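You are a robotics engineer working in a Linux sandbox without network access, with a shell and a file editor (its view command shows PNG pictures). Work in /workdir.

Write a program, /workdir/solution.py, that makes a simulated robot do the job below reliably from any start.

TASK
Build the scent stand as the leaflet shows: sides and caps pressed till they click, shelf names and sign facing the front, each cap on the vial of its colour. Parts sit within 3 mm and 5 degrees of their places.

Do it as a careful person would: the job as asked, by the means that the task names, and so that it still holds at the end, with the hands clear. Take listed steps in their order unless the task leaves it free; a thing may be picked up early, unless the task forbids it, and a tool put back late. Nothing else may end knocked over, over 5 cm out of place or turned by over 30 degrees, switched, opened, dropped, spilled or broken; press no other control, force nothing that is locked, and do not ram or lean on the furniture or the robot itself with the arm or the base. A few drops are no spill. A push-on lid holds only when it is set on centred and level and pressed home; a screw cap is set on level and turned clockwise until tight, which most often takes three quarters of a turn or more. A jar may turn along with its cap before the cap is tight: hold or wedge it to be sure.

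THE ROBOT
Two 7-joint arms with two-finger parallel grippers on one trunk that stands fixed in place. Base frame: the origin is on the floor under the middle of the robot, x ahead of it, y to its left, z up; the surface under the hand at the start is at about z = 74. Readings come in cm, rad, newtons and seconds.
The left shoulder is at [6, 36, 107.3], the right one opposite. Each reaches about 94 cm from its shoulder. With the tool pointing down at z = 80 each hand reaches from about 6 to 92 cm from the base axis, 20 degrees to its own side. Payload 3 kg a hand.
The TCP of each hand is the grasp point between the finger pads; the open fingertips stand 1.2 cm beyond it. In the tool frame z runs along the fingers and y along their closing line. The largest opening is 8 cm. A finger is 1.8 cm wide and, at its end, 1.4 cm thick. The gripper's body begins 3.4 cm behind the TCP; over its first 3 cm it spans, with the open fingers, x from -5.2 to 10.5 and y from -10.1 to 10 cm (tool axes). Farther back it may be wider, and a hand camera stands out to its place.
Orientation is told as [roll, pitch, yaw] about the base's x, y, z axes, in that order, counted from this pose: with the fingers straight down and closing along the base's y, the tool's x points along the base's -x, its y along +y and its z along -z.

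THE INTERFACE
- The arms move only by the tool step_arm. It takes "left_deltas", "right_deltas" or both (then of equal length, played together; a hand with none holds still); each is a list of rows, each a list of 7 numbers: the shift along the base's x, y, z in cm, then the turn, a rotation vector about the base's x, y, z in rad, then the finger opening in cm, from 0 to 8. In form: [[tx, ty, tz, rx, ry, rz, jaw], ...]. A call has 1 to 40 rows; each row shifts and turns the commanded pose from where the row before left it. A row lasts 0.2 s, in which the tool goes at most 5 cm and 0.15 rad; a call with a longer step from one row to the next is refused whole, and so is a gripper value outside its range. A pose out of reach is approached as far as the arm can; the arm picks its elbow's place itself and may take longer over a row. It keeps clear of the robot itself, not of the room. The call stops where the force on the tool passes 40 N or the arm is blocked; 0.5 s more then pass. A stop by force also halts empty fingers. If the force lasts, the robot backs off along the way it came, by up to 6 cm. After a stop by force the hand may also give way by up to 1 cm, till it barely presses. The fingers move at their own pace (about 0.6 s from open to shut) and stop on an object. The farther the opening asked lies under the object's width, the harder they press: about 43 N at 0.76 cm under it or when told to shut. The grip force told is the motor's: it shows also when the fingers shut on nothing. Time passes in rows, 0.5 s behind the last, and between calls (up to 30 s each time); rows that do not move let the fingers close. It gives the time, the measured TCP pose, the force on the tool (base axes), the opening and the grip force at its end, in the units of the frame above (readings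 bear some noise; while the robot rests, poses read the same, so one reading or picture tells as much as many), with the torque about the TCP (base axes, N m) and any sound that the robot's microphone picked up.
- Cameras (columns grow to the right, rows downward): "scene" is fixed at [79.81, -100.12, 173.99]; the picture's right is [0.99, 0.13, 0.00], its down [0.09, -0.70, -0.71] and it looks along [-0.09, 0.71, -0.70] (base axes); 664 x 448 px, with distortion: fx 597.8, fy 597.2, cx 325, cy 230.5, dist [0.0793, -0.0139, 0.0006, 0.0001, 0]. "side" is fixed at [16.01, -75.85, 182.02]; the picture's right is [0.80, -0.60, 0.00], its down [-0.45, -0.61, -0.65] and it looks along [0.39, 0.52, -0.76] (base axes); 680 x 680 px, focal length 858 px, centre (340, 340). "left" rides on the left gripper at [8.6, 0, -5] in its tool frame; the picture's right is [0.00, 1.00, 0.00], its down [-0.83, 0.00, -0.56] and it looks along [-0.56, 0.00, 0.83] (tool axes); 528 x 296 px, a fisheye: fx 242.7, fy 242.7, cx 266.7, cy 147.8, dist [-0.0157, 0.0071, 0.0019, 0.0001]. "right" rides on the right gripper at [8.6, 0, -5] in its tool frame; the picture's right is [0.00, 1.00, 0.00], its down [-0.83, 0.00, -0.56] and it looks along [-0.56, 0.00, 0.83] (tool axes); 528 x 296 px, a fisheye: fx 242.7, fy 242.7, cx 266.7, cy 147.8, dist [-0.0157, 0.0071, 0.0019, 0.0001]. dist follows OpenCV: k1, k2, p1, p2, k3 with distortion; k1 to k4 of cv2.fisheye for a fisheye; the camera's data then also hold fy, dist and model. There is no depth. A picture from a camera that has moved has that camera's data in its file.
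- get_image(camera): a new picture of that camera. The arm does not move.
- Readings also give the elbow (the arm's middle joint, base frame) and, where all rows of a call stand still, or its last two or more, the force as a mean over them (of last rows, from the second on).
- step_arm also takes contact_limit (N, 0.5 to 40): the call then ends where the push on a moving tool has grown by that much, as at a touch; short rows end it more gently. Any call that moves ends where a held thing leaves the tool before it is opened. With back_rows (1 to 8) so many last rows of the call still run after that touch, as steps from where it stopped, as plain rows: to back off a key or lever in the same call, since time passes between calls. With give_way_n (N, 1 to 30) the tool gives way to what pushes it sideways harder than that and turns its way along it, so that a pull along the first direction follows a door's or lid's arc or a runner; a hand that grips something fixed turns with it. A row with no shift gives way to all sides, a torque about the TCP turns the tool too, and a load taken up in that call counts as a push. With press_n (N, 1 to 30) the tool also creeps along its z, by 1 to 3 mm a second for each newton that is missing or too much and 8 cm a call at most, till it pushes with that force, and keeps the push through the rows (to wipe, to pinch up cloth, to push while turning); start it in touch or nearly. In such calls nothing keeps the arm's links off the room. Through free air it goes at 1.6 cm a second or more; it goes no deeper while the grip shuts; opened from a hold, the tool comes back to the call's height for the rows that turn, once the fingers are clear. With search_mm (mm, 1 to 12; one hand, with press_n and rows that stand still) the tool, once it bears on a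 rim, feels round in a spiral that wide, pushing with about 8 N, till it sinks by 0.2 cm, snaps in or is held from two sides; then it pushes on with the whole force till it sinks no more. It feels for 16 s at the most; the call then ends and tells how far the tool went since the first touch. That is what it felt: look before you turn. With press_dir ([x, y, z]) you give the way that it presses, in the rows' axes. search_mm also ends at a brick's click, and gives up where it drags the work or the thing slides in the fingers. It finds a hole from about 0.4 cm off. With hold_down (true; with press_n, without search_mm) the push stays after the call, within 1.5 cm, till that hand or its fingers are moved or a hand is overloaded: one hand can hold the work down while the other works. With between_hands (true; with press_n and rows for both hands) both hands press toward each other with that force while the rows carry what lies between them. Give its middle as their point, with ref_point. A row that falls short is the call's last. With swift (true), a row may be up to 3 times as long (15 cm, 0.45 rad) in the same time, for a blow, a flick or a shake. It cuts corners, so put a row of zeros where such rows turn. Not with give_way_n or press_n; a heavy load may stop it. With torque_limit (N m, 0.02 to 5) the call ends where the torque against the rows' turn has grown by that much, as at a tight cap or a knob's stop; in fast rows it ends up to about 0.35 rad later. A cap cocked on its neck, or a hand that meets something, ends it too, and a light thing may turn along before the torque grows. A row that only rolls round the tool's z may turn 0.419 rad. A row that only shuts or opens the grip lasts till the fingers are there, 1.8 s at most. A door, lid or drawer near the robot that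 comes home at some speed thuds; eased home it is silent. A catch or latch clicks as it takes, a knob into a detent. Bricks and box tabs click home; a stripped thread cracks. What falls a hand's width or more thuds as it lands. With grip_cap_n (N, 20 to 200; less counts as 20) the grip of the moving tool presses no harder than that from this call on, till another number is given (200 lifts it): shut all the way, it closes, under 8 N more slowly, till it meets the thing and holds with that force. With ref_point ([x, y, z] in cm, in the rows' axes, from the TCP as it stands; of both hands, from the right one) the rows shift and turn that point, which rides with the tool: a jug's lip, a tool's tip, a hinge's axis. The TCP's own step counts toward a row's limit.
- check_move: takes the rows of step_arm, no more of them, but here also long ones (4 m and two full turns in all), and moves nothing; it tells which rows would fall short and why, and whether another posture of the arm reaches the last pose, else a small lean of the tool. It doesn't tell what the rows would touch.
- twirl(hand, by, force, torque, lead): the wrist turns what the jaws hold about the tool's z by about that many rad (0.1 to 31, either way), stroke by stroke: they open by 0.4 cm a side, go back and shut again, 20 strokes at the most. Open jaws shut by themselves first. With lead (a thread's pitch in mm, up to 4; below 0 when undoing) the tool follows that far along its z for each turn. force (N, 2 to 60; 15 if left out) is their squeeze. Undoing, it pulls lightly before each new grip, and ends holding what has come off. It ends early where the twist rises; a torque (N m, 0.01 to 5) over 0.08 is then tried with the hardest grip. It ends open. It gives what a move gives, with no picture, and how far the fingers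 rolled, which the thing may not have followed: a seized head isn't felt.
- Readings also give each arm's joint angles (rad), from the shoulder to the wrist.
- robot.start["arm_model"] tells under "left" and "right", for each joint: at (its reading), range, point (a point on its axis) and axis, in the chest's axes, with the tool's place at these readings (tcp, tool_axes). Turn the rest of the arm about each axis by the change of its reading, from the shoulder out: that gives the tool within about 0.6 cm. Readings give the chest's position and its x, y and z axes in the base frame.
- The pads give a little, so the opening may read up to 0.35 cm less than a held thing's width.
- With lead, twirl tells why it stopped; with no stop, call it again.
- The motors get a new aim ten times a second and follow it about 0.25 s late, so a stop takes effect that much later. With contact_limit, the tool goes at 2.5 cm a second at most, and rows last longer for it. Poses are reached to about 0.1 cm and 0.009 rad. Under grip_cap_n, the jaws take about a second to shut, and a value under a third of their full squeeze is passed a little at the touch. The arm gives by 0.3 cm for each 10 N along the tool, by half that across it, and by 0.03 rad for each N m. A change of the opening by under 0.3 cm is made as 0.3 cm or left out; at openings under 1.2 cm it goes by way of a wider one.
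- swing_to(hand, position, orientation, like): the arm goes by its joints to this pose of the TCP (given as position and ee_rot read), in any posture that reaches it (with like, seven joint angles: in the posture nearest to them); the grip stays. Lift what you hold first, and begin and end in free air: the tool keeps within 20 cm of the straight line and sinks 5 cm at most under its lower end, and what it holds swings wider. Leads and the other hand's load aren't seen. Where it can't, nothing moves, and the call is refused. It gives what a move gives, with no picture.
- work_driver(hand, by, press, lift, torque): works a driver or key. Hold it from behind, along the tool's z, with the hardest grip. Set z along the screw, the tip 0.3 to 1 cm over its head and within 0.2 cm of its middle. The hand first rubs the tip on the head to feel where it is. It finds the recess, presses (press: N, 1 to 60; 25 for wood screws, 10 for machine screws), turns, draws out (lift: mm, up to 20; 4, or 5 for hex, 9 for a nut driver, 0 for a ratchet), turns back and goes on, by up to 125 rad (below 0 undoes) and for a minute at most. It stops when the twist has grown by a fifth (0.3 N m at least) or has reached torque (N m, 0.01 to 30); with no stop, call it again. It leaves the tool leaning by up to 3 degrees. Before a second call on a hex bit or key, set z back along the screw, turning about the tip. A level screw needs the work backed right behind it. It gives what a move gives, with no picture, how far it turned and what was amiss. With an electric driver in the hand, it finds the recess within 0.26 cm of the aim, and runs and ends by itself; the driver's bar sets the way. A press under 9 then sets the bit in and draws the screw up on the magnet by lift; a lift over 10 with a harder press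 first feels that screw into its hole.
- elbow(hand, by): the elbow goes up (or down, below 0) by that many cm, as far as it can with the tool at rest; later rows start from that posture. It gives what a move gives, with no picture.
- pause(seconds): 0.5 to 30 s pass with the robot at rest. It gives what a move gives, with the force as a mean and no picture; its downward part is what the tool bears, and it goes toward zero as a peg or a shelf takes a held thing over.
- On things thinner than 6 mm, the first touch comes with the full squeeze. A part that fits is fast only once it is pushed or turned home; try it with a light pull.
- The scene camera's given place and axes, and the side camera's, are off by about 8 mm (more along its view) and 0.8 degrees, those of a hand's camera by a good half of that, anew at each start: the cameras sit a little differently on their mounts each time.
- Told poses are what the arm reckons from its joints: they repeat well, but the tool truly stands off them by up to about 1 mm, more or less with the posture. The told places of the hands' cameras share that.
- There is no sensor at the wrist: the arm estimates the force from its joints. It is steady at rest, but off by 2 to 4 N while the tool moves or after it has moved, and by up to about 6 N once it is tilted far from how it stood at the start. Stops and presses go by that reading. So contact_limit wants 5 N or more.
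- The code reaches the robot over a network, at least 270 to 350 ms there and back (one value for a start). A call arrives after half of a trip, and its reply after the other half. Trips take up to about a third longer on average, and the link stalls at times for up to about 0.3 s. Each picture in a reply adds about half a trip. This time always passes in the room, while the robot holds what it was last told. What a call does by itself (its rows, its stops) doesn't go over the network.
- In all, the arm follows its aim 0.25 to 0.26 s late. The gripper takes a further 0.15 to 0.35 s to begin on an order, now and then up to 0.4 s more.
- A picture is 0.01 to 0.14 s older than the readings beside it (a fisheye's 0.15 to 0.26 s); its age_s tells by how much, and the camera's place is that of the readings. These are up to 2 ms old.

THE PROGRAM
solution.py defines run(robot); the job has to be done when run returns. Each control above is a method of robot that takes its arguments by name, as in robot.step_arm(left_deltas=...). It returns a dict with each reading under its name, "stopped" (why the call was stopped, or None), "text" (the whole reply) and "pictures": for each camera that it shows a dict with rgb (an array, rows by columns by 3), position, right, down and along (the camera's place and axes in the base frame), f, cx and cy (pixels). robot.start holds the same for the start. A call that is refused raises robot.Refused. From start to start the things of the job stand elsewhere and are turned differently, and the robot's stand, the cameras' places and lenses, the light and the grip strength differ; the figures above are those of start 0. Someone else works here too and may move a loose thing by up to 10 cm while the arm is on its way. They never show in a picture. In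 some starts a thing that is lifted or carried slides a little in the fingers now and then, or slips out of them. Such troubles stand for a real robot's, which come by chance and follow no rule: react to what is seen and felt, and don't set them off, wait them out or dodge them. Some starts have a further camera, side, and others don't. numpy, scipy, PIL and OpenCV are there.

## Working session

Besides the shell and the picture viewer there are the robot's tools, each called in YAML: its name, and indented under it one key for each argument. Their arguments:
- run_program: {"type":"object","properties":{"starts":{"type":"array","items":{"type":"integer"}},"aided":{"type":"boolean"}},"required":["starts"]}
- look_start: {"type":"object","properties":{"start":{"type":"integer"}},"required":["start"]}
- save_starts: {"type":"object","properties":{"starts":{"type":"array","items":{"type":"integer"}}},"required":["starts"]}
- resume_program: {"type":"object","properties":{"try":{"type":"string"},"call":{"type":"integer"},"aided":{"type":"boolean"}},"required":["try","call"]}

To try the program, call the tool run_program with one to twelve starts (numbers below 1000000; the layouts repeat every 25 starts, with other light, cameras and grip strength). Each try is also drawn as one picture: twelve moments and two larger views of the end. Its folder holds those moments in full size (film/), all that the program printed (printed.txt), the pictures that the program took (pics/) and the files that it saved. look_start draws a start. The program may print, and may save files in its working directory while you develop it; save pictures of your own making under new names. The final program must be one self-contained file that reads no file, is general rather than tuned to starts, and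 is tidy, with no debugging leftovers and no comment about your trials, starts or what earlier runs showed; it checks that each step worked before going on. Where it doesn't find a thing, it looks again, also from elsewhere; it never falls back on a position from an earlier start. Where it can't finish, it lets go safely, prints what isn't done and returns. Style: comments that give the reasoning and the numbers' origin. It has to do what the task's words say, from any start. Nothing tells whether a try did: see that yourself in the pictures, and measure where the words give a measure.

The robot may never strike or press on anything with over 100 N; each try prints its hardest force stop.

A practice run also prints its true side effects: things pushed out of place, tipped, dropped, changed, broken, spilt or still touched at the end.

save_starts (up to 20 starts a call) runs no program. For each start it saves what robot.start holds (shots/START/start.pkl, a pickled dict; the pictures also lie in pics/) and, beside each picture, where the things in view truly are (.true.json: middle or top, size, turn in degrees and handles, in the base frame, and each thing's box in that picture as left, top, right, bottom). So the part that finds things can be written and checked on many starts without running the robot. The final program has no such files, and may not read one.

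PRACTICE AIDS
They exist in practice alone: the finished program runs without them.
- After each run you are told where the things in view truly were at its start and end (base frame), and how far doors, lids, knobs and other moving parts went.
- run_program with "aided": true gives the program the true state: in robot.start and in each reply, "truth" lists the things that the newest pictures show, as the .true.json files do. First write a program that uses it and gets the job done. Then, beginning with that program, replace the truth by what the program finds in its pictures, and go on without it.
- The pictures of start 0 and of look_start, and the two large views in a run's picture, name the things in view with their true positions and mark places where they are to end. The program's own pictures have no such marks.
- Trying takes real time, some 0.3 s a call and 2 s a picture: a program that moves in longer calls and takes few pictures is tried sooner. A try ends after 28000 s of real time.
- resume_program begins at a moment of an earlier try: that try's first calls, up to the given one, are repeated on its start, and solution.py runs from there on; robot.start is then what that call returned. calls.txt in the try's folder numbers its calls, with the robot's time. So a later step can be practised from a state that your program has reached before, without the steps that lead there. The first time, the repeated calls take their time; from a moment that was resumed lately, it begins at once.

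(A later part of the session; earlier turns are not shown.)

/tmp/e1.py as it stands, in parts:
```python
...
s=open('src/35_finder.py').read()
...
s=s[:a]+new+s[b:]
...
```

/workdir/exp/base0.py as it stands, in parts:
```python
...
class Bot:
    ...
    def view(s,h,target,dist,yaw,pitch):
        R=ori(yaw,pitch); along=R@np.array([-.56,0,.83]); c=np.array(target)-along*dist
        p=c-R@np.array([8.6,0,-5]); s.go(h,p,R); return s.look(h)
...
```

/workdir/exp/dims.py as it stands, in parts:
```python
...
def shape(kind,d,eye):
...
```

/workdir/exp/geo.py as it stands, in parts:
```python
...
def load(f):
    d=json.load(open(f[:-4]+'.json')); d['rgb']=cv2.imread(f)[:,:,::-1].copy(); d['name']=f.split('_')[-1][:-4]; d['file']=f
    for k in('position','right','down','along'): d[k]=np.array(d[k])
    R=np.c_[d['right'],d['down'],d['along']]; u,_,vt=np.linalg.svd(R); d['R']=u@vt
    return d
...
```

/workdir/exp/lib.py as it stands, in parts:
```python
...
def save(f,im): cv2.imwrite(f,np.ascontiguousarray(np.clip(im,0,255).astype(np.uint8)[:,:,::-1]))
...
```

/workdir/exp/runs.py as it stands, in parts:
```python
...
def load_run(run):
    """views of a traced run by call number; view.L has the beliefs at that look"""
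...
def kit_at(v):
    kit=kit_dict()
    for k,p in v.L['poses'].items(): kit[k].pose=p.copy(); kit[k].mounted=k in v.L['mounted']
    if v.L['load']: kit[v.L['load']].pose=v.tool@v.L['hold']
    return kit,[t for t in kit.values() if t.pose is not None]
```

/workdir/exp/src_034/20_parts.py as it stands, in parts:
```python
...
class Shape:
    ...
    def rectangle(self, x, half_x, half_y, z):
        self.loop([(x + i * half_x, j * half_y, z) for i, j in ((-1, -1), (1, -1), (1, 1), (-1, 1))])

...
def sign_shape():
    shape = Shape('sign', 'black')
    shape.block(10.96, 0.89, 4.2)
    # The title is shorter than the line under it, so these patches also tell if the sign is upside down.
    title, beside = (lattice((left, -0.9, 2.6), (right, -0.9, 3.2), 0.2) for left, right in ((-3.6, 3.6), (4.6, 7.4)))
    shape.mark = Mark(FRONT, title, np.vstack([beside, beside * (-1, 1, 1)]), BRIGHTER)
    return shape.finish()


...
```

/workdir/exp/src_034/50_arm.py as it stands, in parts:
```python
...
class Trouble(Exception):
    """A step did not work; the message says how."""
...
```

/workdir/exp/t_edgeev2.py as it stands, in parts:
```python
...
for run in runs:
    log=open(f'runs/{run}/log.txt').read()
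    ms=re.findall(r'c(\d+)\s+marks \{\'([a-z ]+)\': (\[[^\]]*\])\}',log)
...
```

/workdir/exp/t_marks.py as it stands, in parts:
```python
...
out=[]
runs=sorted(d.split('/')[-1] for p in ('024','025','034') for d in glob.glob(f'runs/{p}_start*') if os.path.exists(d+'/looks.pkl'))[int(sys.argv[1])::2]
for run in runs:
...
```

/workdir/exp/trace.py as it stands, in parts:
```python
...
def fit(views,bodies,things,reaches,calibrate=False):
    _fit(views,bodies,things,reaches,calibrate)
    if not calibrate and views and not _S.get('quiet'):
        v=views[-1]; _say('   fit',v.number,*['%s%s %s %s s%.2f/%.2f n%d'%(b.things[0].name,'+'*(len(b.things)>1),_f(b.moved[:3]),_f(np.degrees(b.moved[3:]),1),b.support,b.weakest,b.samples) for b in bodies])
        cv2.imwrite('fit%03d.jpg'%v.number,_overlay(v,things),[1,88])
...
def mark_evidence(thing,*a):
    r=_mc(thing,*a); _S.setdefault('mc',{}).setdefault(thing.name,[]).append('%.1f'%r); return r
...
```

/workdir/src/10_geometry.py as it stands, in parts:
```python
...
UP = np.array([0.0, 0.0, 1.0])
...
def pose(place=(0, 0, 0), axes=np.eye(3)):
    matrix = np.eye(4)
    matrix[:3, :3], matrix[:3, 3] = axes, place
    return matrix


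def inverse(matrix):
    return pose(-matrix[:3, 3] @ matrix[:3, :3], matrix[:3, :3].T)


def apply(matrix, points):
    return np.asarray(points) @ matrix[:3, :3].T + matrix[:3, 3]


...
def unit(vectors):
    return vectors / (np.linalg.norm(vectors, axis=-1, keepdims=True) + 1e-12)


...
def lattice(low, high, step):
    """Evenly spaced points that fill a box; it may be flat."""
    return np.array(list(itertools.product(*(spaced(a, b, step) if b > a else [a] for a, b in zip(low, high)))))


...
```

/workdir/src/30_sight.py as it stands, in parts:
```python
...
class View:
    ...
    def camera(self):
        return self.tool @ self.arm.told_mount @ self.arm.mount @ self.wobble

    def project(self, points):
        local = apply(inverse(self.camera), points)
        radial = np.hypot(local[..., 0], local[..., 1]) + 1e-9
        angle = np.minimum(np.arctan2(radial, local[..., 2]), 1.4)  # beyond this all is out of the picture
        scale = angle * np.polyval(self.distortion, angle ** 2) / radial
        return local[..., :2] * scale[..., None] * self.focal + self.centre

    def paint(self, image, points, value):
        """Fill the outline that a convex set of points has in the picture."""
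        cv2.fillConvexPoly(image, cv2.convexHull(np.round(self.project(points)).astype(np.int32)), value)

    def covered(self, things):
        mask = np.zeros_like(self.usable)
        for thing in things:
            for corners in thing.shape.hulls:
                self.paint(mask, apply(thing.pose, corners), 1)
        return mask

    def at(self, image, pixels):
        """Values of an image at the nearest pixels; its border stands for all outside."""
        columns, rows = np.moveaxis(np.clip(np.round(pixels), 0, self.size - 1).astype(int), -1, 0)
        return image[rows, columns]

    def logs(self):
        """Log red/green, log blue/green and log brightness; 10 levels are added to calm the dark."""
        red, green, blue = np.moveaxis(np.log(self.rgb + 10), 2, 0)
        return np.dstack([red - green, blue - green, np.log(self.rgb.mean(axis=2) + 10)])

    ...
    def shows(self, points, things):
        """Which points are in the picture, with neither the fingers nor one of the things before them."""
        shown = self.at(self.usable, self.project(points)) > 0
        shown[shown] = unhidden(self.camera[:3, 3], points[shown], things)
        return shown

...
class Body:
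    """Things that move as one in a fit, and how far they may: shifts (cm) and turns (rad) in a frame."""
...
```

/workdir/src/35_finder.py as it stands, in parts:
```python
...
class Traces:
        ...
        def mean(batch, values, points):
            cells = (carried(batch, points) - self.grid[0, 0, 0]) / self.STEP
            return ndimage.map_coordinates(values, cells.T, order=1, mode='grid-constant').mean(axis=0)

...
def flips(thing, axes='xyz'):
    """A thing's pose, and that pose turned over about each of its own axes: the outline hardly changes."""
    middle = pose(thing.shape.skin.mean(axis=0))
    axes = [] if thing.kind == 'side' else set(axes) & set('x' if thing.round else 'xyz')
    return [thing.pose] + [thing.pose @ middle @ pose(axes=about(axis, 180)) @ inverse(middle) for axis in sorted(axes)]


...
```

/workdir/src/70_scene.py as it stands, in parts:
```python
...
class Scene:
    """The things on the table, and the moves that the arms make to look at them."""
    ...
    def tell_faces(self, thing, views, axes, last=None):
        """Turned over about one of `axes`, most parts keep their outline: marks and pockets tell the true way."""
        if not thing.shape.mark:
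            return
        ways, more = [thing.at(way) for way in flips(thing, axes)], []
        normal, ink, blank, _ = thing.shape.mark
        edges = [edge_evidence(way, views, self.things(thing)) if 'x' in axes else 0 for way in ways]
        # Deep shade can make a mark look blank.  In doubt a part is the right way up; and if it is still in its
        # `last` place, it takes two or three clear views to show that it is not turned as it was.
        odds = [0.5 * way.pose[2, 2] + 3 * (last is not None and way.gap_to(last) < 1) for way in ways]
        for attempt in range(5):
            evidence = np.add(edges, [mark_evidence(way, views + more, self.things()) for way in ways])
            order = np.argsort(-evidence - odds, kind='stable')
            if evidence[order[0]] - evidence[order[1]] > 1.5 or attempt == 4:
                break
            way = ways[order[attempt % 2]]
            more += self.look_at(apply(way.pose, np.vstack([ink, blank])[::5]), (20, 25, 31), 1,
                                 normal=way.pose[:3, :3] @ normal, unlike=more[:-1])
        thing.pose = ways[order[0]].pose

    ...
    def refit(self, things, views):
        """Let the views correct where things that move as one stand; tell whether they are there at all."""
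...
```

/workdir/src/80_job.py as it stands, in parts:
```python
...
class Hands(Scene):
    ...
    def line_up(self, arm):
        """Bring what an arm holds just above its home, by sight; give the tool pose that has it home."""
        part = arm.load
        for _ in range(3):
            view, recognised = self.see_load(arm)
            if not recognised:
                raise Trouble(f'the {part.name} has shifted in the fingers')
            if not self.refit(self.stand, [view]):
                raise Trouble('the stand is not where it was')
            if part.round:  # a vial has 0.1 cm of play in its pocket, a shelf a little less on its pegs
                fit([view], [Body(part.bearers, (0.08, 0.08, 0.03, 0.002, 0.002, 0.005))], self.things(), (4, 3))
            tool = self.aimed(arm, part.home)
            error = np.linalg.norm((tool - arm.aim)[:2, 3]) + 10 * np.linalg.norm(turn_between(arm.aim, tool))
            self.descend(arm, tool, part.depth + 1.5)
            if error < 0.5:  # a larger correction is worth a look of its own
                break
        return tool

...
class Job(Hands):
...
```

```bash
cd /workdir && cat > exp/t_line.py <<'E'
from exp.runs import *
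import re
# shelf line-ups: samples / correction with a margin round the load; reference = belief two looks later
for path in sorted(glob.glob('/workdir/runs/02[245]_*')+glob.glob('/workdir/runs/03[45]_*'))[int(sys.argv[1])::2]:
    run=os.path.basename(path)
    if not os.path.exists(path+'/looks.pkl'): continue
    log=open(path+'/log.txt').read()
    ns=[int(n) for n in re.findall(r'held (\d+) \w+ shelf[^\n]*\n[^\n]*fit \1 board\+',log)]
    if not ns: continue
    try: arms,V,D=load_run(run)
    except Exception as e: print(run,'skip',e); continue
    keys=list(V)
    for n in ns:
        v=V[n]; later=V[keys[min(keys.index(n)+2,len(keys)-1)]].L['poses']['board']; usable=v.usable.copy(); out=[]
        for m in (0,6,10):
            v.arm.mount=inverse(v.arm.told_mount)@v.L['mount']; kit,things=kit_at(v); part=kit[v.L['load']]
            v.usable=usable.copy()
            if m: v.usable&=1-cv2.dilate(v.covered([part]),np.ones((2*m+1,2*m+1)))
            stand=[t for t in things if t.mounted]; h0=part.at(part.home); ref=later@part.seat
            b=Body(stand,Scene.NEAR_SLACK); fit([v],[b],things,Scene.NEAR_REACHES)
            e=lambda h:np.linalg.norm((apply(h,np.array([[8.5,0,0],[-8.5,0,0]]))-apply(ref,np.array([[8.5,0,0],[-8.5,0,0]])))[:,:2],axis=1).max()
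            if not m: out.append(e(h0.pose))
            out+=[b.samples,b.support,b.weakest,e(part.home)]
        print(run,n,part.name[:5],*['%.2f'%x for x in out],flush=True)
    del V
E
(python -m exp.t_line 0 > v/line0.txt 2>&1 & python -m exp.t_line 1 > v/line1.txt 2>&1; wait); cat v/line[01].txt | sort -k5 -n | awk '{print}' | head -40; python - <<'E'
import numpy as np
R=[l.split() for l in open('/workdir/v/line0.txt').readlines()+open('/workdir/v/line1.txt').readlines() if 'skip' not in l]
A=np.array([[float(x) for x in r[3:]] for r in R]); print(len(A))
for k,name in ((0,'keep'),(4,'m0'),(8,'m6'),(12,'m10')): print(name,np.percentile(A[:,k],[50,90,99,100]).round(2))
for k in (1,5,9): print('n',np.percentile(A[:,k],[0,2,10,50]),'s',np.percentile(A[:,k+1],[0,2,10,50]),'w',np.percentile(A[:,k+2],[0,2,10,50]))
E
```

```text
035_start203 174 cream 0.57 31.00 0.77 0.78 0.00 31.00 0.77 0.78 0.00 32.00 0.78 0.79 0.01
025_start57 139 pink  0.10 56.00 1.00 1.00 0.05 56.00 1.00 1.00 0.05 59.00 1.00 1.00 0.05
034_start204 130 cream 0.15 60.00 0.93 0.86 0.05 60.00 0.93 0.86 0.05 60.00 0.93 0.86 0.05
022_start1 108 brown 0.09 103.00 0.93 0.83 0.07 103.00 0.93 0.83 0.07 103.00 0.93 0.83 0.07
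024_start45 147 cream 0.08 106.00 0.91 0.84 0.07 106.00 0.91 0.84 0.07 106.00 0.91 0.84 0.07
025_start52 177 brown 0.30 107.00 0.96 0.92 0.20 107.00 0.96 0.92 0.20 107.00 0.96 0.92 0.20
022_start14 174 cream 0.16 109.00 0.89 0.81 0.06 109.00 0.89 0.81 0.06 109.00 0.89 0.81 0.06
035_start203 205 cream 0.00 113.00 0.77 0.29 0.04 90.00 0.89 0.53 0.02 75.00 0.99 0.93 0.03
022_start16 174 cream 0.14 114.00 0.88 0.69 0.04 114.00 0.88 0.69 0.04 113.00 0.88 0.68 0.04
024_start45 131 pink  0.08 115.00 0.96 0.95 0.07 115.00 0.96 0.95 0.07 114.00 0.96 0.95 0.07
025_start65 160 pink  0.03 119.00 0.89 0.88 0.09 118.00 0.90 0.88 0.09 118.00 0.89 0.87 0.09
034_start203 160 cream 0.03 121.00 0.88 0.74 0.13 120.00 0.88 0.73 0.14 108.00 0.93 0.84 0.14
035_start203 233 cream 0.07 122.00 0.84 0.56 0.08 91.00 0.92 0.82 0.06 84.00 1.00 1.00 0.03
024_start49 178 cream 0.05 124.00 0.94 0.90 0.10 124.00 0.94 0.90 0.10 123.00 0.93 0.90 0.10
024_start28 160 cream 0.15 131.00 0.84 0.77 0.10 131.00 0.84 0.77 0.10 130.00 0.85 0.78 0.10
034_start209 157 cream 0.12 134.00 0.88 0.80 0.11 134.00 0.88 0.80 0.11 135.00 0.87 0.79 0.10
022_start17 158 cream 0.18 135.00 0.88 0.82 0.06 134.00 0.89 0.83 0.06 124.00 0.91 0.85 0.06
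025_start57 121 brown 0.11 135.00 0.90 0.89 0.06 135.00 0.90 0.89 0.06 134.00 0.91 0.90 0.06
024_start31 147 cream 0.06 137.00 0.88 0.80 0.07 130.00 0.88 0.79 0.07 114.00 0.91 0.81 0.06
022_start7 318 cream 0.17 138.00 0.89 0.79 0.17 138.00 0.89 0.79 0.17 138.00 0.87 0.75 0.17
024_start36 152 cream 0.03 139.00 0.94 0.89 0.12 138.00 0.93 0.89 0.12 132.00 0.95 0.91 0.11
024_start44 175 cream 0.10 140.00 0.80 0.63 0.11 139.00 0.80 0.63 0.11 137.00 0.80 0.64 0.12
022_start4 127 cream 0.10 142.00 0.83 0.66 0.05 141.00 0.83 0.66 0.05 136.00 0.83 0.64 0.08
024_start30 186 cream 0.09 142.00 0.87 0.81 0.06 137.00 0.91 0.80 0.08 125.00 0.94 0.85 0.08
022_start12 226 cream 0.14 143.00 0.87 0.78 0.05 143.00 0.87 0.78 0.05 140.00 0.88 0.78 0.05
022_start16 118 brown 0.13 143.00 0.92 0.91 0.09 143.00 0.92 0.91 0.09 142.00 0.93 0.92 0.09
022_start15 540 cream 0.04 144.00 0.92 0.89 0.23 145.00 0.93 0.91 0.23 145.00 0.92 0.89 0.23
022_start18 199 cream 0.06 144.00 0.85 0.64 0.07 144.00 0.84 0.67 0.07 138.00 0.87 0.70 0.07
022_start1 237 cream 0.02 145.00 0.93 0.88 0.07 145.00 0.93 0.88 0.07 140.00 0.94 0.88 0.07
022_start14 111 brown 0.04 146.00 0.86 0.75 0.04 146.00 0.86 0.75 0.04 144.00 0.87 0.76 0.04
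034_start200 164 cream 0.12 146.00 0.88 0.85 0.13 145.00 0.88 0.85 0.13 145.00 0.88 0.85 0.12
024_start45 113 brown 0.10 147.00 0.90 0.87 0.08 147.00 0.90 0.87 0.08 145.00 0.90 0.87 0.08
034_start201 195 cream 0.10 150.00 0.93 0.90 0.06 150.00 0.93 0.90 0.06 146.00 0.95 0.91 0.06
034_start205 169 cream 0.15 150.00 0.91 0.87 0.14 149.00 0.91 0.87 0.14 143.00 0.91 0.86 0.14
034_start211 163 cream 0.29 150.00 0.89 0.72 0.16 146.00 0.90 0.79 0.16 140.00 0.94 0.84 0.16
022_start2 155 brown 0.14 152.00 0.95 0.95 0.04 152.00 0.95 0.95 0.04 151.00 0.96 0.96 0.04
034_start201 144 brown 0.06 152.00 0.98 0.97 0.12 152.00 0.98 0.97 0.12 152.00 0.98 0.97 0.12
034_start202 167 brown 0.09 154.00 0.92 0.87 0.03 154.00 0.92 0.87 0.03 153.00 0.92 0.87 0.03
034_start200 114 brown 0.07 155.00 0.93 0.87 0.07 155.00 0.93 0.87 0.07 154.00 0.94 0.88 0.07
024_start30 109 brown 0.11 156.00 0.95 0.92 0.04 156.00 0.95 0.92 0.04 155.00 0.95 0.92 0.04
139
keep [0.1  0.18 0.42 0.57]
m0 [0.06 0.11 0.22 0.46]
m6 [0.06 0.11 0.22 0.46]
m10 [0.06 0.12 0.22 0.46]
n [ 31.    92.68 129.6  198.  ] s [0.4    0.7076 0.76   0.88  ] w [0.29 0.56 0.68 0.83]
n [ 31.   82.8 128.8 198. ] s [0.38  0.71  0.758 0.89 ] w [0.36   0.5832 0.678  0.83  ]
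n [ 32.   71.4 118.  195. ] s [0.36 0.71 0.76 0.89] w [0.35 0.6  0.68 0.84]
```

```bash
cd /workdir && sed -i 's/for m in (0,6,10):/for m in (0,0.12,0.2):/; s/if m: v.usable&=1-cv2.dilate.*/if m: v.paint(v.usable,apply(part.pose,part.shape.skin+m*part.shape.normals),0)/' exp/t_line.py && (python -m exp.t_line 0 > v/line0.txt 2>&1 & python -m exp.t_line 1 > v/line1.txt 2>&1; wait); cat v/line[01].txt | sort -k13 -n | awk '{print}' | head -16; python - <<'E'
import numpy as np
R=[l.split() for l in open('/workdir/v/line0.txt').readlines()+open('/workdir/v/line1.txt').readlines() if 'skip' not in l]
A=np.array([[float(x) for x in r[3:]] for r in R]); print(len(A))
for k,name in ((0,'keep'),(4,'m0'),(8,'m6'),(12,'m10')): print(name,np.percentile(A[:,k],[50,90,99,100]).round(2))
for k in (1,5,9): print('n',np.percentile(A[:,k],[0,2,10,50]),'s',np.percentile(A[:,k+1],[0,2,10,50]),'w',np.percentile(A[:,k+2],[0,2,10,50]))
E
python - <<'E'
import pickle
D=pickle.load(open('/workdir/runs/035_start203/looks.pkl','rb')); print([k for k in D['looks'] if 110<k<150])
E
```

```text
034_start204 130 cream 0.15 60.00 0.93 0.86 0.05 54.00 1.00 1.00 0.06 0.00 0.00 0.00 0.15
035_start203 174 cream 0.57 31.00 0.77 0.78 0.00 47.00 0.74 0.75 0.61 0.00 0.00 0.00 0.57
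025_start57 139 pink  0.10 56.00 1.00 1.00 0.05 41.00 1.00 1.00 0.05 40.00 1.00 1.00 0.05
024_start45 131 pink  0.08 115.00 0.96 0.95 0.07 49.00 0.94 0.86 0.11 46.00 0.93 0.84 0.12
024_start45 147 cream 0.08 106.00 0.91 0.84 0.07 79.00 0.94 0.89 0.07 67.00 0.94 0.88 0.07
035_start203 205 cream 0.00 113.00 0.77 0.29 0.04 81.00 0.98 0.94 0.02 75.00 0.99 0.98 0.02
035_start203 233 cream 0.07 122.00 0.84 0.56 0.08 88.00 0.99 0.99 0.06 76.00 1.00 1.00 0.04
022_start14 174 cream 0.16 109.00 0.89 0.81 0.06 85.00 0.91 0.84 0.07 79.00 0.90 0.79 0.07
022_start16 174 cream 0.14 114.00 0.88 0.69 0.04 89.00 0.92 0.76 0.04 81.00 0.94 0.80 0.05
034_start203 160 cream 0.03 121.00 0.88 0.74 0.13 94.00 1.00 1.00 0.14 85.00 1.00 1.00 0.14
024_start49 178 cream 0.05 124.00 0.94 0.90 0.10 109.00 0.95 0.92 0.10 97.00 0.96 0.93 0.10
022_start1 108 brown 0.09 103.00 0.93 0.83 0.07 101.00 0.92 0.76 0.05 98.00 0.93 0.77 0.05
024_start28 160 cream 0.15 131.00 0.84 0.77 0.10 111.00 0.92 0.86 0.09 98.00 0.94 0.90 0.09
025_start52 177 brown 0.30 107.00 0.96 0.92 0.20 105.00 0.98 0.97 0.21 104.00 0.98 0.97 0.20
034_start209 157 cream 0.12 134.00 0.88 0.80 0.11 117.00 0.95 0.92 0.10 106.00 0.96 0.94 0.11
024_start44 175 cream 0.10 140.00 0.80 0.63 0.11 118.00 0.85 0.68 0.12 108.00 0.87 0.72 0.12
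139
keep [0.1  0.18 0.42 0.57]
m0 [0.06 0.11 0.22 0.46]
m6 [0.06 0.12 0.37 0.61]
m10 [0.06 0.12 0.37 0.57]
n [ 31.    92.68 129.6  198.  ] s [0.4    0.7076 0.76   0.88  ] w [0.29 0.56 0.68 0.83]
n [ 41.   52.8 111.  195. ] s [0.38   0.7076 0.748  0.91  ] w [0.36   0.6176 0.69   0.86  ]
n [  0.    44.56 105.6  192.  ] s [0.    0.608 0.74  0.9  ] w [0.     0.4284 0.678  0.86  ]
[111, 118, 121, 123, 126, 128, 131, 136, 138, 145, 148]
```

```bash
cd /workdir && python - <<'E'
from exp.sub import *
sub('80_job.py','''            if not self.refit(self.stand, [view]):
                raise Trouble('the stand is not where it was')
            if part.round:''','''            if part.kind == 'shelf':  # right under the camera, its outline could pass for an edge of the stand
                view.paint(view.usable, apply(part.pose, part.shape.skin + 0.15 * part.shape.normals), 0)
            if not self.refit(self.stand, [view]):
                raise Trouble('the stand is not seen where it was')
            if part.round:''')
E
sed -i 's/for m in (0,0.12,0.2):/for m in (0,0.15,0.17):/' exp/t_line.py; python -m exp.t_face 035_start203 "brown shelf" 121 123 126 128; python mont.py v/m.png 2 1.2 $(ls runs/035_start203/pics/*.png | sort -V | tail -n +1 | python -c "
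import sys,pickle
fs=sys.stdin.read().split(); D=pickle.load(open('/workdir/runs/035_start203/looks.pkl','rb')); fs=fs[len(fs)-len(D['looks']):]
print(*[f for f,k in zip(fs,D['looks']) if k in(121,123,126,128)])"); python mont.py v/m2.png 1 1 v/m.png v/face.png
```

```text
121 [array([50., 29., 13.], dtype=float32), array([60., 34., 18.], dtype=float32)] [0.68, 0.66]
123 [array([48., 31., 12.], dtype=float32), array([46., 32., 14.], dtype=float32)] [0.6, 0.61]
126 [array([43., 26., 13.], dtype=float32), array([45., 25., 11.], dtype=float32)] [0.6, 0.69]
128 [array([10.,  4.,  1.], dtype=float32), array([142., 119.,  84.], dtype=float32)] [0.45, 0.3]
```

View /workdir/v/m2.png

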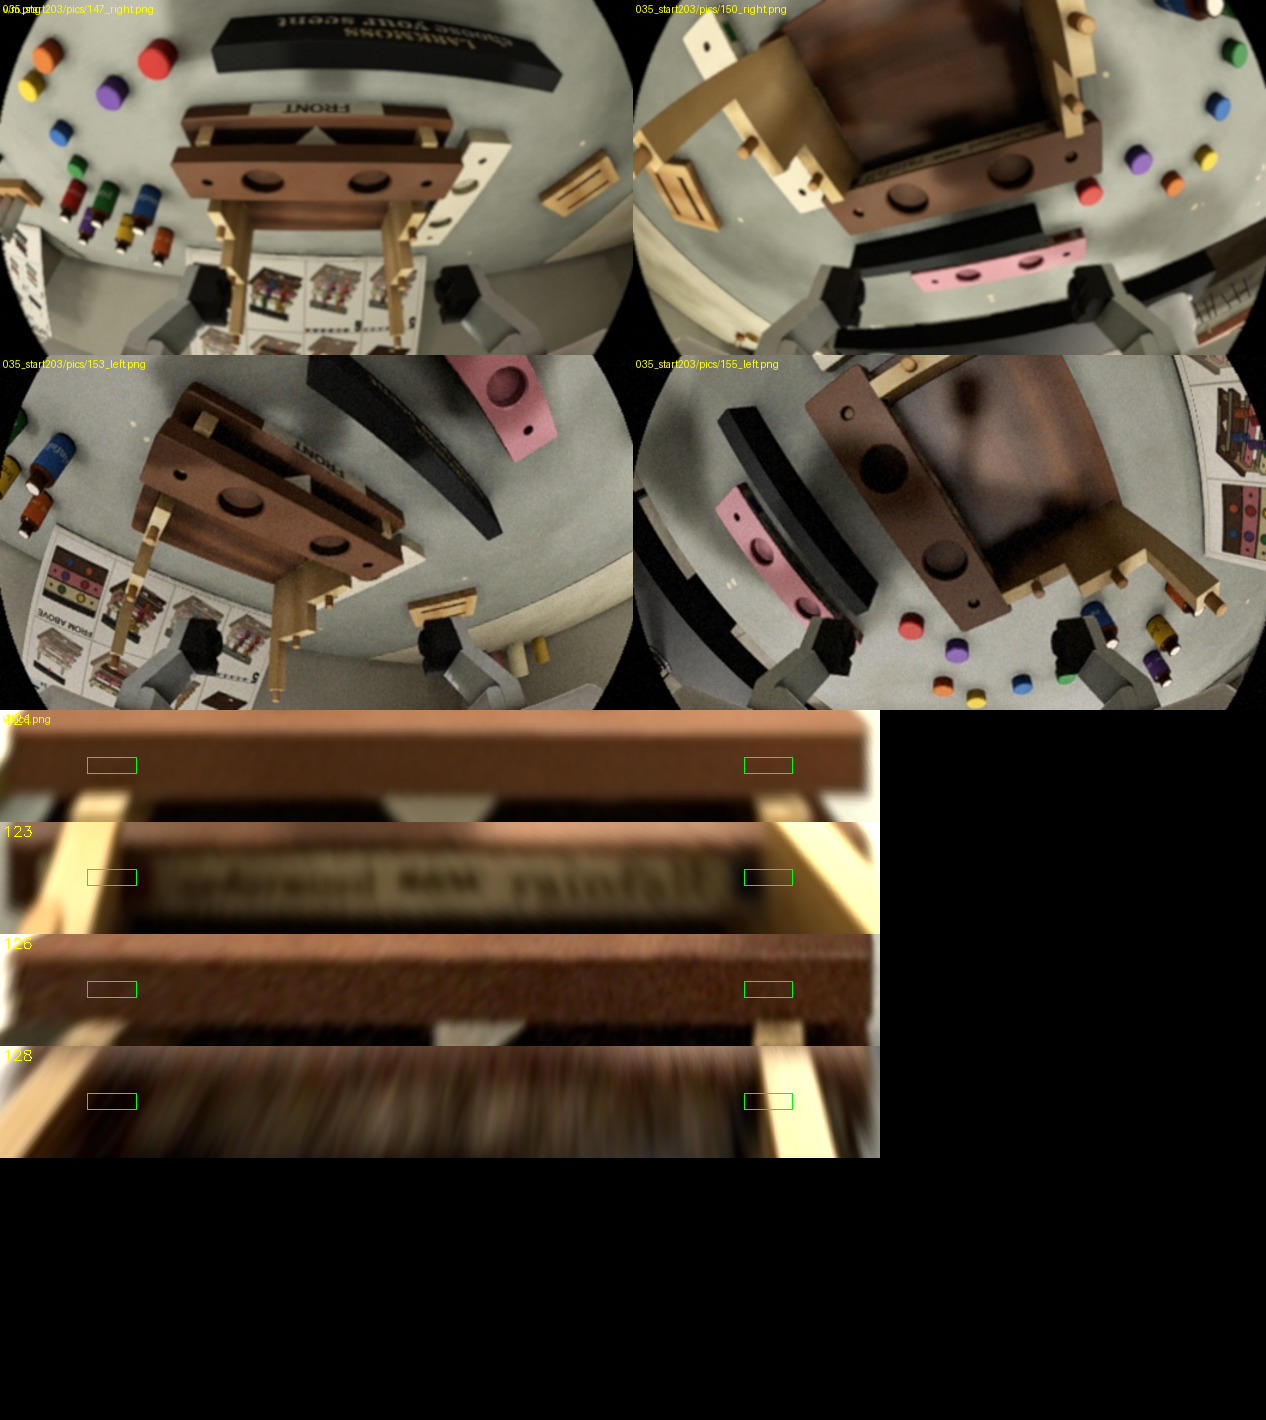

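```bash
cd /workdir && cat > exp/t_marks.py <<'E'
from exp.runs import *
# per-view mark evidence of mounted shelves and sign in normal runs
for path in sorted(glob.glob('/workdir/runs/02[245]_*')+glob.glob('/workdir/runs/034_*'))[int(sys.argv[1])::2]:
    run=os.path.basename(path)
    if not os.path.exists(path+'/looks.pkl'): continue
    try: arms,V,D=load_run(run)
    except Exception as e: continue
    for n,v in V.items():
        v.arm.mount=inverse(v.arm.told_mount)@v.L['mount']; kit,things=kit_at(v)
        for t in things:
            if t.mounted and t.kind in('shelf','sign'):
                normal,ink,blank,colour=t.shape.mark; toward=v.camera[:3,3]-apply(t.pose,ink.mean(axis=0))
                sharp=unit(toward)@t.pose[:3,:3]@normal*v.focal[0]/np.linalg.norm(toward)
                e=mark_evidence(t,[v],things)
                if e: print(run,n,t.name.split()[0],'%.1f %.2f %.2f'%(sharp,e,e/min(sharp/4.5,1.3)**2),flush=True)
    del V
E
(python -m exp.t_marks 0 > v/mk0.txt 2>&1 & python -m exp.t_marks 1 > v/mk1.txt 2>&1; wait); python - <<'E'
import numpy as np, collections
R=[l.split() for f in '01' for l in open(f'/workdir/v/mk{f}.txt')]
for name in ('brown','pink','cream','sign'):
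    A=np.array([[float(x) for x in r[3:]] for r in R if r[2]==name]); B=A[A[:,0]>3.5]
    print(name,len(A),len(B),'neg share %.3f'%np.mean(B[:,2]<0),np.percentile(B[:,2],[0,1,5,20,50]).round(2))
    runs=collections.defaultdict(list)
    for r in R:
        if r[2]==name and float(r[3])>3.5: runs[r[0]].append(float(r[5]))
    print('  ',[(k,len(v),round(np.mean(v),2),round(np.mean(np.array(v)<0),2)) for k,v in sorted(runs.items(),key=lambda kv:np.mean(kv[1]))[:6]])
E
```

```text
brown 389 204 neg share 0.005 [-1.  1.  1.  1.  1.]
   [('025_start63', 1, np.float64(-1.0), np.float64(1.0)), ('022_start1', 3, np.float64(1.0), np.float64(0.0)), ('022_start12', 6, np.float64(1.0), np.float64(0.0)), ('022_start14', 4, np.float64(1.0), np.float64(0.0)), ('022_start16', 6, np.float64(1.0), np.float64(0.0)), ('022_start18', 8, np.float64(1.0), np.float64(0.0))]
pink 645 531 neg share 0.000 [1. 1. 1. 1. 1.]
   [('022_start1', 13, np.float64(1.0), np.float64(0.0)), ('022_start12', 11, np.float64(1.0), np.float64(0.0)), ('022_start14', 12, np.float64(1.0), np.float64(0.0)), ('022_start16', 16, np.float64(1.0), np.float64(0.0)), ('022_start18', 21, np.float64(1.0), np.float64(0.0)), ('022_start4', 14, np.float64(1.0), np.float64(0.0))]
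cream 505 445 neg share 0.000 [0.1 1.  1.  1.  1. ]
   [('024_start47', 11, np.float64(0.92), np.float64(0.0)), ('024_start44', 14, np.float64(0.95), np.float64(0.0)), ('022_start7', 10, np.float64(0.96), np.float64(0.0)), ('034_start200', 11, np.float64(0.97), np.float64(0.0)), ('022_start1', 12, np.float64(1.0), np.float64(0.0)), ('022_start12', 12, np.float64(1.0), np.float64(0.0))]
sign 213 192 neg share 0.026 [-1.   -1.    0.86  1.    1.  ]
   [('024_start47', 3, np.float64(0.33), np.float64(0.33)), ('024_start46', 10, np.float64(0.69), np.float64(0.2)), ('024_start44', 3, np.float64(0.72), np.float64(0.0)), ('022_start2', 7, np.float64(0.82), np.float64(0.14)), ('022_start15', 4, np.float64(0.84), np.float64(0.0)), ('024_start49', 4, np.float64(0.84), np.float64(0.0))]
```

```bash
cd /workdir && cat > exp/t_marks2.py <<'E'
from exp.runs import *
# raw levels of the sign's patches, true front and true back
for path in sorted(glob.glob('/workdir/runs/02[24]_*')+glob.glob('/workdir/runs/034_*'))[int(sys.argv[1])::2]:
    run=os.path.basename(path)
    if not os.path.exists(path+'/looks.pkl'): continue
    try: arms,V,D=load_run(run)
    except Exception as e: continue
    for n,v in V.items():
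        if n<60 or 'sign' not in v.L['poses'] or v.L['load']=='sign': continue
        v.arm.mount=inverse(v.arm.told_mount)@v.L['mount']; kit,things=kit_at(v); t=kit['sign']
        for k,way in enumerate(flips(t,'z')):
            normal,ink,blank,colour=t.shape.mark; toward=v.camera[:3,3]-apply(way,ink.mean(axis=0))
            sharp=unit(toward)@way[:3,:3]@normal*v.focal[0]/np.linalg.norm(toward)
            P=[apply(way,p) for p in(ink,blank)]
            if sharp<3: continue
            S=[v.shows(p,things) for p in P]
            if min(s.mean() for s in S)<.6: continue
            im=cv2.blur(v.logs()[...,2],(2,2)); a,b=(np.median(v.at(im,v.project(p[s]))) for p,s in zip(P,S))
            print(run,n,int(t.mounted),k,'%.1f %.2f %.1f %.1f'%(sharp,a-b,np.exp(a)-10,np.exp(b)-10),flush=True)
    del V
E
(python -m exp.t_marks2 0 > v/mk0.txt 2>&1 & python -m exp.t_marks2 1 > v/mk1.txt 2>&1; wait); python - <<'E'
import numpy as np, cv2
R=[l.split() for f in '01' for l in open(f'/workdir/v/mk{f}.txt')]
A=np.array([[float(x) for x in r[2:]] for r in R])
for k in (0,1):
    B=A[A[:,1]==k]; print(k,len(B),'diff',np.percentile(B[:,3],[0,1,5,25,50,75,95,99,100]).round(2),'plain',np.percentile(B[:,5],[0,1,5,25,50,75,95,100]).round(1))
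for r in R:
    if r[3]=='0' and float(r[5])<0.25 or r[3]=='1' and float(r[5])>0.12: print(*r)
E
```

```text
0 271 diff [-0.12 -0.04  0.1   0.44  0.58  0.68  0.8   0.88  0.93] plain [  2.5   3.4   4.1   5.4   7.1  10.5  25.  139.1]
1 262 diff [-0.33 -0.26 -0.14 -0.08 -0.05 -0.02  0.07  0.41  0.5 ] plain [  2.7   3.4   4.6   8.7  19.   25.2  41.7 193.9]
022_start16 208 0 1 8.9 0.39 24.3 13.1
022_start4 81 0 0 3.9 0.20 5.9 3.0
024_start30 415 1 0 4.8 0.04 5.9 5.2
024_start44 410 1 0 7.2 0.20 11.4 7.5
024_start46 275 1 0 16.8 0.03 15.6 14.8
024_start46 293 1 0 17.7 0.17 11.8 8.4
034_start204 82 0 0 4.5 0.03 5.6 5.2
034_start204 159 0 0 6.3 0.09 4.8 3.5
034_start204 161 0 0 4.3 0.14 6.4 4.3
034_start204 208 0 0 3.9 -0.02 6.3 6.6
034_start204 240 0 0 3.8 -0.03 5.3 5.7
034_start204 281 0 1 3.3 0.36 11.7 5.2
034_start204 283 0 0 4.3 0.10 12.2 10.1
022_start13 306 0 0 3.3 0.01 10.7 10.5
022_start13 309 0 1 3.1 0.50 16.2 5.9
022_start15 81 0 0 3.6 -0.02 91.5 93.5
022_start15 181 0 0 4.9 0.11 125.6 111.7
022_start15 216 0 0 9.4 -0.08 85.8 93.7
022_start15 221 0 0 9.4 0.15 57.5 48.1
022_start15 227 0 0 4.6 -0.07 53.2 57.7
022_start15 340 0 0 3.0 0.01 48.0 47.7
022_start15 416 0 0 5.9 0.00 51.0 50.9
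022_start15 458 0 1 3.3 0.15 55.0 46.2
022_start15 580 0 1 9.2 0.44 12.6 4.6
022_start15 605 0 0 8.8 -0.12 5.5 7.5
022_start15 608 0 1 9.3 0.32 8.9 3.8
022_start15 721 1 0 15.4 0.22 12.8 8.2
022_start17 280 1 0 15.0 0.24 9.3 5.1
022_start2 481 1 0 3.8 0.15 11.2 8.3
022_start7 79 0 1 3.3 0.27 159.2 119.7
022_start7 134 0 1 5.3 0.43 12.9 5.0
024_start45 349 1 0 3.4 0.20 26.7 20.1
024_start47 386 1 0 12.1 0.00 4.9 4.9
024_start49 185 0 1 5.9 0.14 9.1 6.7
024_start49 487 1 0 8.2 0.22 14.6 9.7
034_start205 341 1 0 3.3 0.23 30.7 22.3
```

```bash
cd /workdir && cat > exp/t_marks3.py <<'E'
from exp.runs import *
tiles=[]
for run,ns in (('024_start30',[415]),('024_start44',[410]),('024_start46',[275,293]),('024_start47',[386]),('024_start49',[487]),('022_start17',[280]),('034_start204',[82,159,208]),('022_start2',[481]),('022_start15',[721])):
    arms,V,D=load_run(run)
    for n in ns:
        v=V[n]; v.arm.mount=inverse(v.arm.told_mount)@v.L['mount']; kit,things=kit_at(v); t=kit['sign']
        xs,zs=np.meshgrid(np.linspace(-11,11,660),np.linspace(4.5,-.3,144)); P=apply(t.pose,np.stack([xs,0*xs-.9,zs],-1)); px=np.float32(v.project(P))
        im=np.clip(cv2.remap(v.rgb,px[...,0],px[...,1],cv2.INTER_CUBIC)*4,0,255)
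        for pts in (t.shape.mark.ink,t.shape.mark.blank[t.shape.mark.blank[:,0]>0]): cv2.rectangle(im,*[(int((p[0]+11)*30),int((4.5-p[2])*30)) for p in(pts.min(0),pts.max(0))],(0,255,0))
        cv2.putText(im,f'{run} {n}',(2,14),0,.5,(255,255,0)); tiles.append(im)
save('v/face.png',np.vstack([np.hstack(tiles[k:k+2]) for k in range(0,12,2)]))
E
python -m exp.t_marks3
```

```text
(no output)
```

View /workdir/v/face.png

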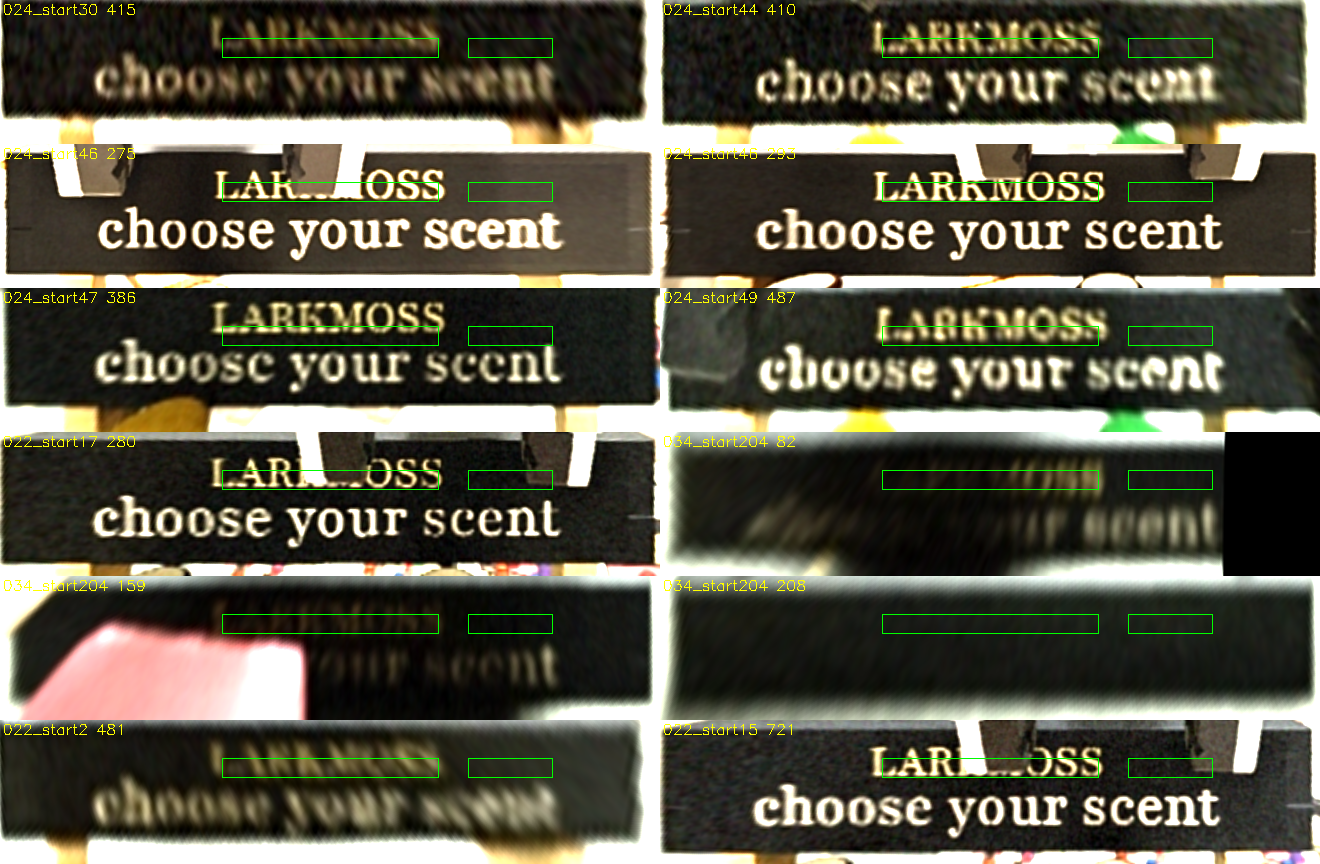

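```bash
cd /workdir && cat > exp/t_marks2.py <<'E'
from exp.runs import *
# the sign's patches, variants; true front, true back, upside down
for path in sorted(glob.glob('/workdir/runs/02[24]_*')+glob.glob('/workdir/runs/034_*'))[int(sys.argv[1])::2]:
    run=os.path.basename(path)
    if not os.path.exists(path+'/looks.pkl') or run in('022_start15',): continue
    try: arms,V,D=load_run(run)
    except Exception as e: continue
    first=next(v for v in V.values() if 'sign' in v.L['poses'] and 'green cap' in v.L['poses'] and v.number>55)
    for n,v in V.items():
        if v.L['load']=='sign': continue
        if n<first.number: v.L={**first.L,'mount':next(w for w in V.values() if w.number>=first.number and w.arm is v.arm).L['mount']}
        if 'sign' not in v.L['poses']: continue
        v.arm.mount=inverse(v.arm.told_mount)@v.L['mount']; kit,things=kit_at(v); t=kit['sign']; im=None
        for k,way in enumerate(flips(t,'xyz')):
            normal,ink,blank,colour=t.shape.mark; toward=v.camera[:3,3]-apply(way,ink.mean(axis=0))
            sharp=unit(toward)@way[:3,:3]@normal*v.focal[0]/np.linalg.norm(toward)
            if sharp<2.5: continue
            out=[]
            for dz in (0,.15,.3):
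                P=[apply(way,p+dz*UP) for p in(ink,blank)]; S=[v.shows(p,things) for p in P]
                if min(s.mean() for s in S)<.6: break
                if im is None: im=cv2.blur(v.logs()[...,2],(2,2))
                for f in (np.median,np.mean):
                    a,b=(f(v.at(im,v.project(p[s]))) for p,s in zip(P,S)); out.append(a-b)
            else: print(run,n,int(t.mounted),k,'%.1f'%sharp,*['%.2f'%x for x in out],flush=True)
    del V
E
(python -m exp.t_marks2 0 > v/mk0.txt 2>&1 & python -m exp.t_marks2 1 > v/mk1.txt 2>&1; wait); python - <<'E'
import numpy as np, cv2
R=[l.split() for f in '01' for l in open(f'/workdir/v/mk{f}.txt')]
A=np.array([[float(x) for x in r[2:]] for r in R])
for c,name in enumerate(['0 med','0 mean','.15 med','.15 mean','.3 med','.3 mean']):
    print(name)
    for k in range(4):
        B=A[A[:,1]==k]; print('   ',k,len(B),np.percentile(B[:,3+c],[0,1,2,5,25,50] if k==0 else [50,75,95,98,99,100]).round(2),'wrong',np.sum(B[:,3+c]<.18 if k==0 else B[:,3+c]>.18))
E
```

```text
0 med
    0 386 [-0.03  0.    0.04  0.18  0.43  0.56] wrong 20
    1 284 [-0.05 -0.01  0.06  0.13  0.33  0.73] wrong 5
    2 419 [-0.1  -0.04  0.04  0.12  0.15  0.36] wrong 4
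    3 307 [-0.05 -0.02  0.07  0.2   0.39  0.5 ] wrong 7
0 mean
    0 386 [-0.15 -0.    0.07  0.22  0.44  0.56] wrong 13
    1 284 [-0.05 -0.01  0.06  0.12  0.26  0.7 ] wrong 4
    2 419 [-0.11 -0.06  0.02  0.06  0.16  0.23] wrong 3
    3 307 [-0.05 -0.01  0.07  0.23  0.36  0.49] wrong 8
.15 med
    0 386 [-0.03  0.    0.08  0.21  0.52  0.62] wrong 16
    1 284 [-0.05 -0.01  0.06  0.12  0.33  0.74] wrong 5
    2 419 [-0.11 -0.04  0.04  0.09  0.16  0.52] wrong 4
    3 307 [-0.05 -0.01  0.07  0.2   0.41  0.58] wrong 7
.15 mean
    0 386 [-0.06  0.    0.08  0.23  0.51  0.61] wrong 14
    1 284 [-0.05 -0.01  0.06  0.12  0.25  0.69] wrong 3
    2 419 [-0.1  -0.05  0.02  0.07  0.17  0.48] wrong 4
    3 307 [-0.05 -0.01  0.07  0.26  0.36  0.55] wrong 8
.3 med
    0 386 [-0.03 -0.    0.05  0.18  0.49  0.61] wrong 19
    1 284 [-0.05 -0.02  0.06  0.13  0.3   0.71] wrong 5
    2 419 [-0.1  -0.04  0.05  0.11  0.17  1.01] wrong 4
    3 307 [-0.05 -0.01  0.07  0.2   0.42  0.65] wrong 7
.3 mean
    0 386 [-0.05  0.    0.08  0.21  0.48  0.59] wrong 14
    1 284 [-0.05 -0.01  0.06  0.15  0.22  0.65] wrong 3
    2 419 [-0.08 -0.03  0.04  0.08  0.21  0.66] wrong 5
    3 307 [-0.05 -0.01  0.08  0.28  0.38  0.6 ] wrong 8
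```

```bash
cd /workdir && cat v/mk[01].txt | awk '$4==0 && $8<0.27' | sort | head -40; echo; cat v/mk[01].txt | awk '$4==0 && $3==1' | wc -l
```

```text
022_start13 306 0 0 3.3 0.01 0.01 -0.01 0.00 -0.01 0.00
022_start2 481 1 0 3.8 0.15 0.19 0.25 0.30 0.41 0.38
022_start4 7 0 0 2.6 0.16 0.16 0.20 0.19 0.23 0.21
022_start4 81 0 0 3.9 0.20 0.22 0.20 0.23 0.18 0.21
024_start30 304 1 0 5.9 0.40 0.40 0.26 0.30 0.04 0.19
024_start30 415 1 0 4.8 0.04 0.08 0.18 0.18 0.25 0.27
024_start45 349 1 0 3.4 0.20 0.25 0.10 0.12 0.03 0.02
024_start46 18 0 0 3.7 0.07 0.11 0.07 0.10 0.06 0.10
024_start46 22 0 0 3.3 0.06 0.04 0.07 0.04 0.07 0.04
024_start46 27 0 0 6.4 -0.00 -0.00 -0.00 -0.00 -0.00 -0.00
024_start46 36 0 0 6.0 -0.00 -0.01 0.00 0.02 -0.00 -0.05
024_start47 14 0 0 2.7 0.27 0.22 0.24 0.15 0.07 0.09
024_start47 20 0 0 3.1 0.27 0.27 0.25 0.24 0.24 0.21
024_start47 386 1 0 12.1 0.00 0.20 0.10 0.37 0.51 0.50
024_start47 51 0 0 2.6 0.09 0.06 0.11 0.07 0.12 0.09
024_start47 53 0 0 2.6 0.17 0.18 0.22 0.22 0.27 0.26
034_start201 20 0 0 3.0 0.19 0.19 0.23 0.23 0.26 0.25
034_start202 268 1 0 5.5 0.37 0.41 0.21 0.31 0.10 0.21
034_start204 159 0 0 6.3 0.09 -0.15 0.10 -0.06 0.11 0.02
034_start204 16 0 0 2.6 0.23 0.25 0.24 0.24 0.22 0.20
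034_start204 161 0 0 4.3 0.14 0.25 0.12 0.27 0.12 0.25
034_start204 208 0 0 3.9 -0.02 -0.01 -0.01 -0.01 -0.01 -0.01
034_start204 240 0 0 3.8 -0.03 -0.04 -0.03 -0.04 -0.03 -0.05
034_start204 283 0 0 4.3 0.10 0.09 0.09 0.09 0.08 0.09
034_start204 7 0 0 2.7 0.11 0.12 0.15 0.17 0.16 0.18
034_start204 82 0 0 4.5 0.03 0.18 -0.00 0.16 -0.02 0.12
034_start205 341 1 0 3.3 0.23 0.30 0.16 0.22 0.06 0.17

156
```

```bash
cd /workdir && python - <<'E'
from exp.sub import *
sub('20_parts.py','''    title, beside = (lattice((left, -0.9, 2.6), (right, -0.9, 3.2), 0.2) for left, right in ((-3.6, 3.6), (4.6, 7.4)))''','''    title, beside = (lattice((start, -0.9, 2.75), (end, -0.9, 3.35), 0.2) for start, end in ((-3.6, 3.6), (4.6, 7.4)))''')
sub('70_scene.py','''        # `last` place, it takes two or three clear views to show that it is not turned as it was.
        odds = [0.5 * way.pose[2, 2] + 3 * (last''','''        # `last` place, it takes two clear views to show that it is not turned as it was.
        odds = [0.5 * way.pose[2, 2] + 2 * (last''')
E
cat > script.py <<'E'
_b0=Job.build
def _b1(self):
    for p in self.parts:
        if p.name in('brown shelf','cream shelf'): p.pose=flips(p,'z')[1]
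    return _b0(self)
Job.build=_b1
E
echo "{'stop':'orange vial'}" > faults.txt; echo /workdir/runs/034_start203/ck101.pkl > resume.txt; ./build.sh
```

```text
2541 solution.py
UNDEFINED {'default_rng', 'choice', 'gumbel', 'permutation', 'uniform'}
```

resume_program:
  try: "034_start203"
  call: 101

```text
start 203: the program ran to its end; ended at 566 s after 127 calls; force stops 0; side effects: none; picture: runs/036_start203/film.png
truly, at the start (base frame, cm): stand board middle [71.0, -3.0, 74.9], turned -90.0 degrees; brown shelf middle [65.2, 21.0, 74.9], turned 5.0 degrees; orange vial middle [85.9, -27.3, 76.9], turned 62.0 degrees; blue vial middle [74.2, -23.7, 76.9], turned -35.0 degrees; pink shelf middle [85.0, -2.3, 74.9], turned -89.0 degrees; red vial middle [73.2, -37.0, 76.9], turned 157.0 degrees; purple vial middle [81.1, -40.3, 76.9], turned 18.0 degrees; cream shelf middle [74.9, 12.9, 74.9], turned 0.0 degrees; yellow vial middle [82.3, -32.4, 76.9], turned 5.0 degrees; green vial middle [73.5, -30.4, 76.9], turned -14.0 degrees; name board middle [75.4, -17.9, 76.1], turned 174.0 degrees; stepped side middle [73.7, 38.4, 82.5], turned -116.0 degrees; stepped side middle [71.1, 33.0, 82.5], turned -116.0 degrees; orange cap middle [53.3, -25.3, 74.9], turned -71.0 degrees; blue cap middle [62.3, -30.6, 74.9], turned -66.0 degrees; red cap middle [56.2, -14.1, 74.9], turned -109.0 degrees
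truly, at the end (base frame, cm): stand board middle [70.9, -2.9, 74.9], turned -90.0 degrees; brown shelf middle [64.8, -2.9, 78.5], turned -90.0 degrees; orange vial middle [85.9, -27.3, 76.9], turned 62.0 degrees; blue vial middle [74.2, -23.7, 76.9], turned -35.0 degrees; pink shelf middle [70.0, -2.9, 81.5], turned -90.0 degrees; red vial middle [73.2, -37.0, 76.9], turned 157.0 degrees; purple vial middle [81.1, -40.3, 76.9], turned 18.0 degrees; cream shelf middle [75.2, -2.9, 84.5], turned -90.0 degrees; yellow vial middle [82.3, -32.4, 76.9], turned 5.0 degrees; green vial middle [73.5, -30.4, 76.9], turned -14.0 degrees; name board middle [78.7, -3.0, 91.4], turned -90.0 degrees; stepped side middle [70.9, -11.4, 82.7], turned -90.0 degrees; stepped side middle [71.0, 5.6, 82.7], turned -90.0 degrees; orange cap middle [53.3, -25.3, 74.9], turned -71.0 degrees; blue cap middle [62.3, -30.6, 74.9], turned -66.0 degrees; red cap middle [56.2, -14.1, 74.9], turned -109.0 degrees
Stopped: stop.  Not done: orange vial, blue vial, red vial, purple vial, yellow vial, green vial, orange cap, blue cap, red cap, purple cap, yellow cap, green cap.
```

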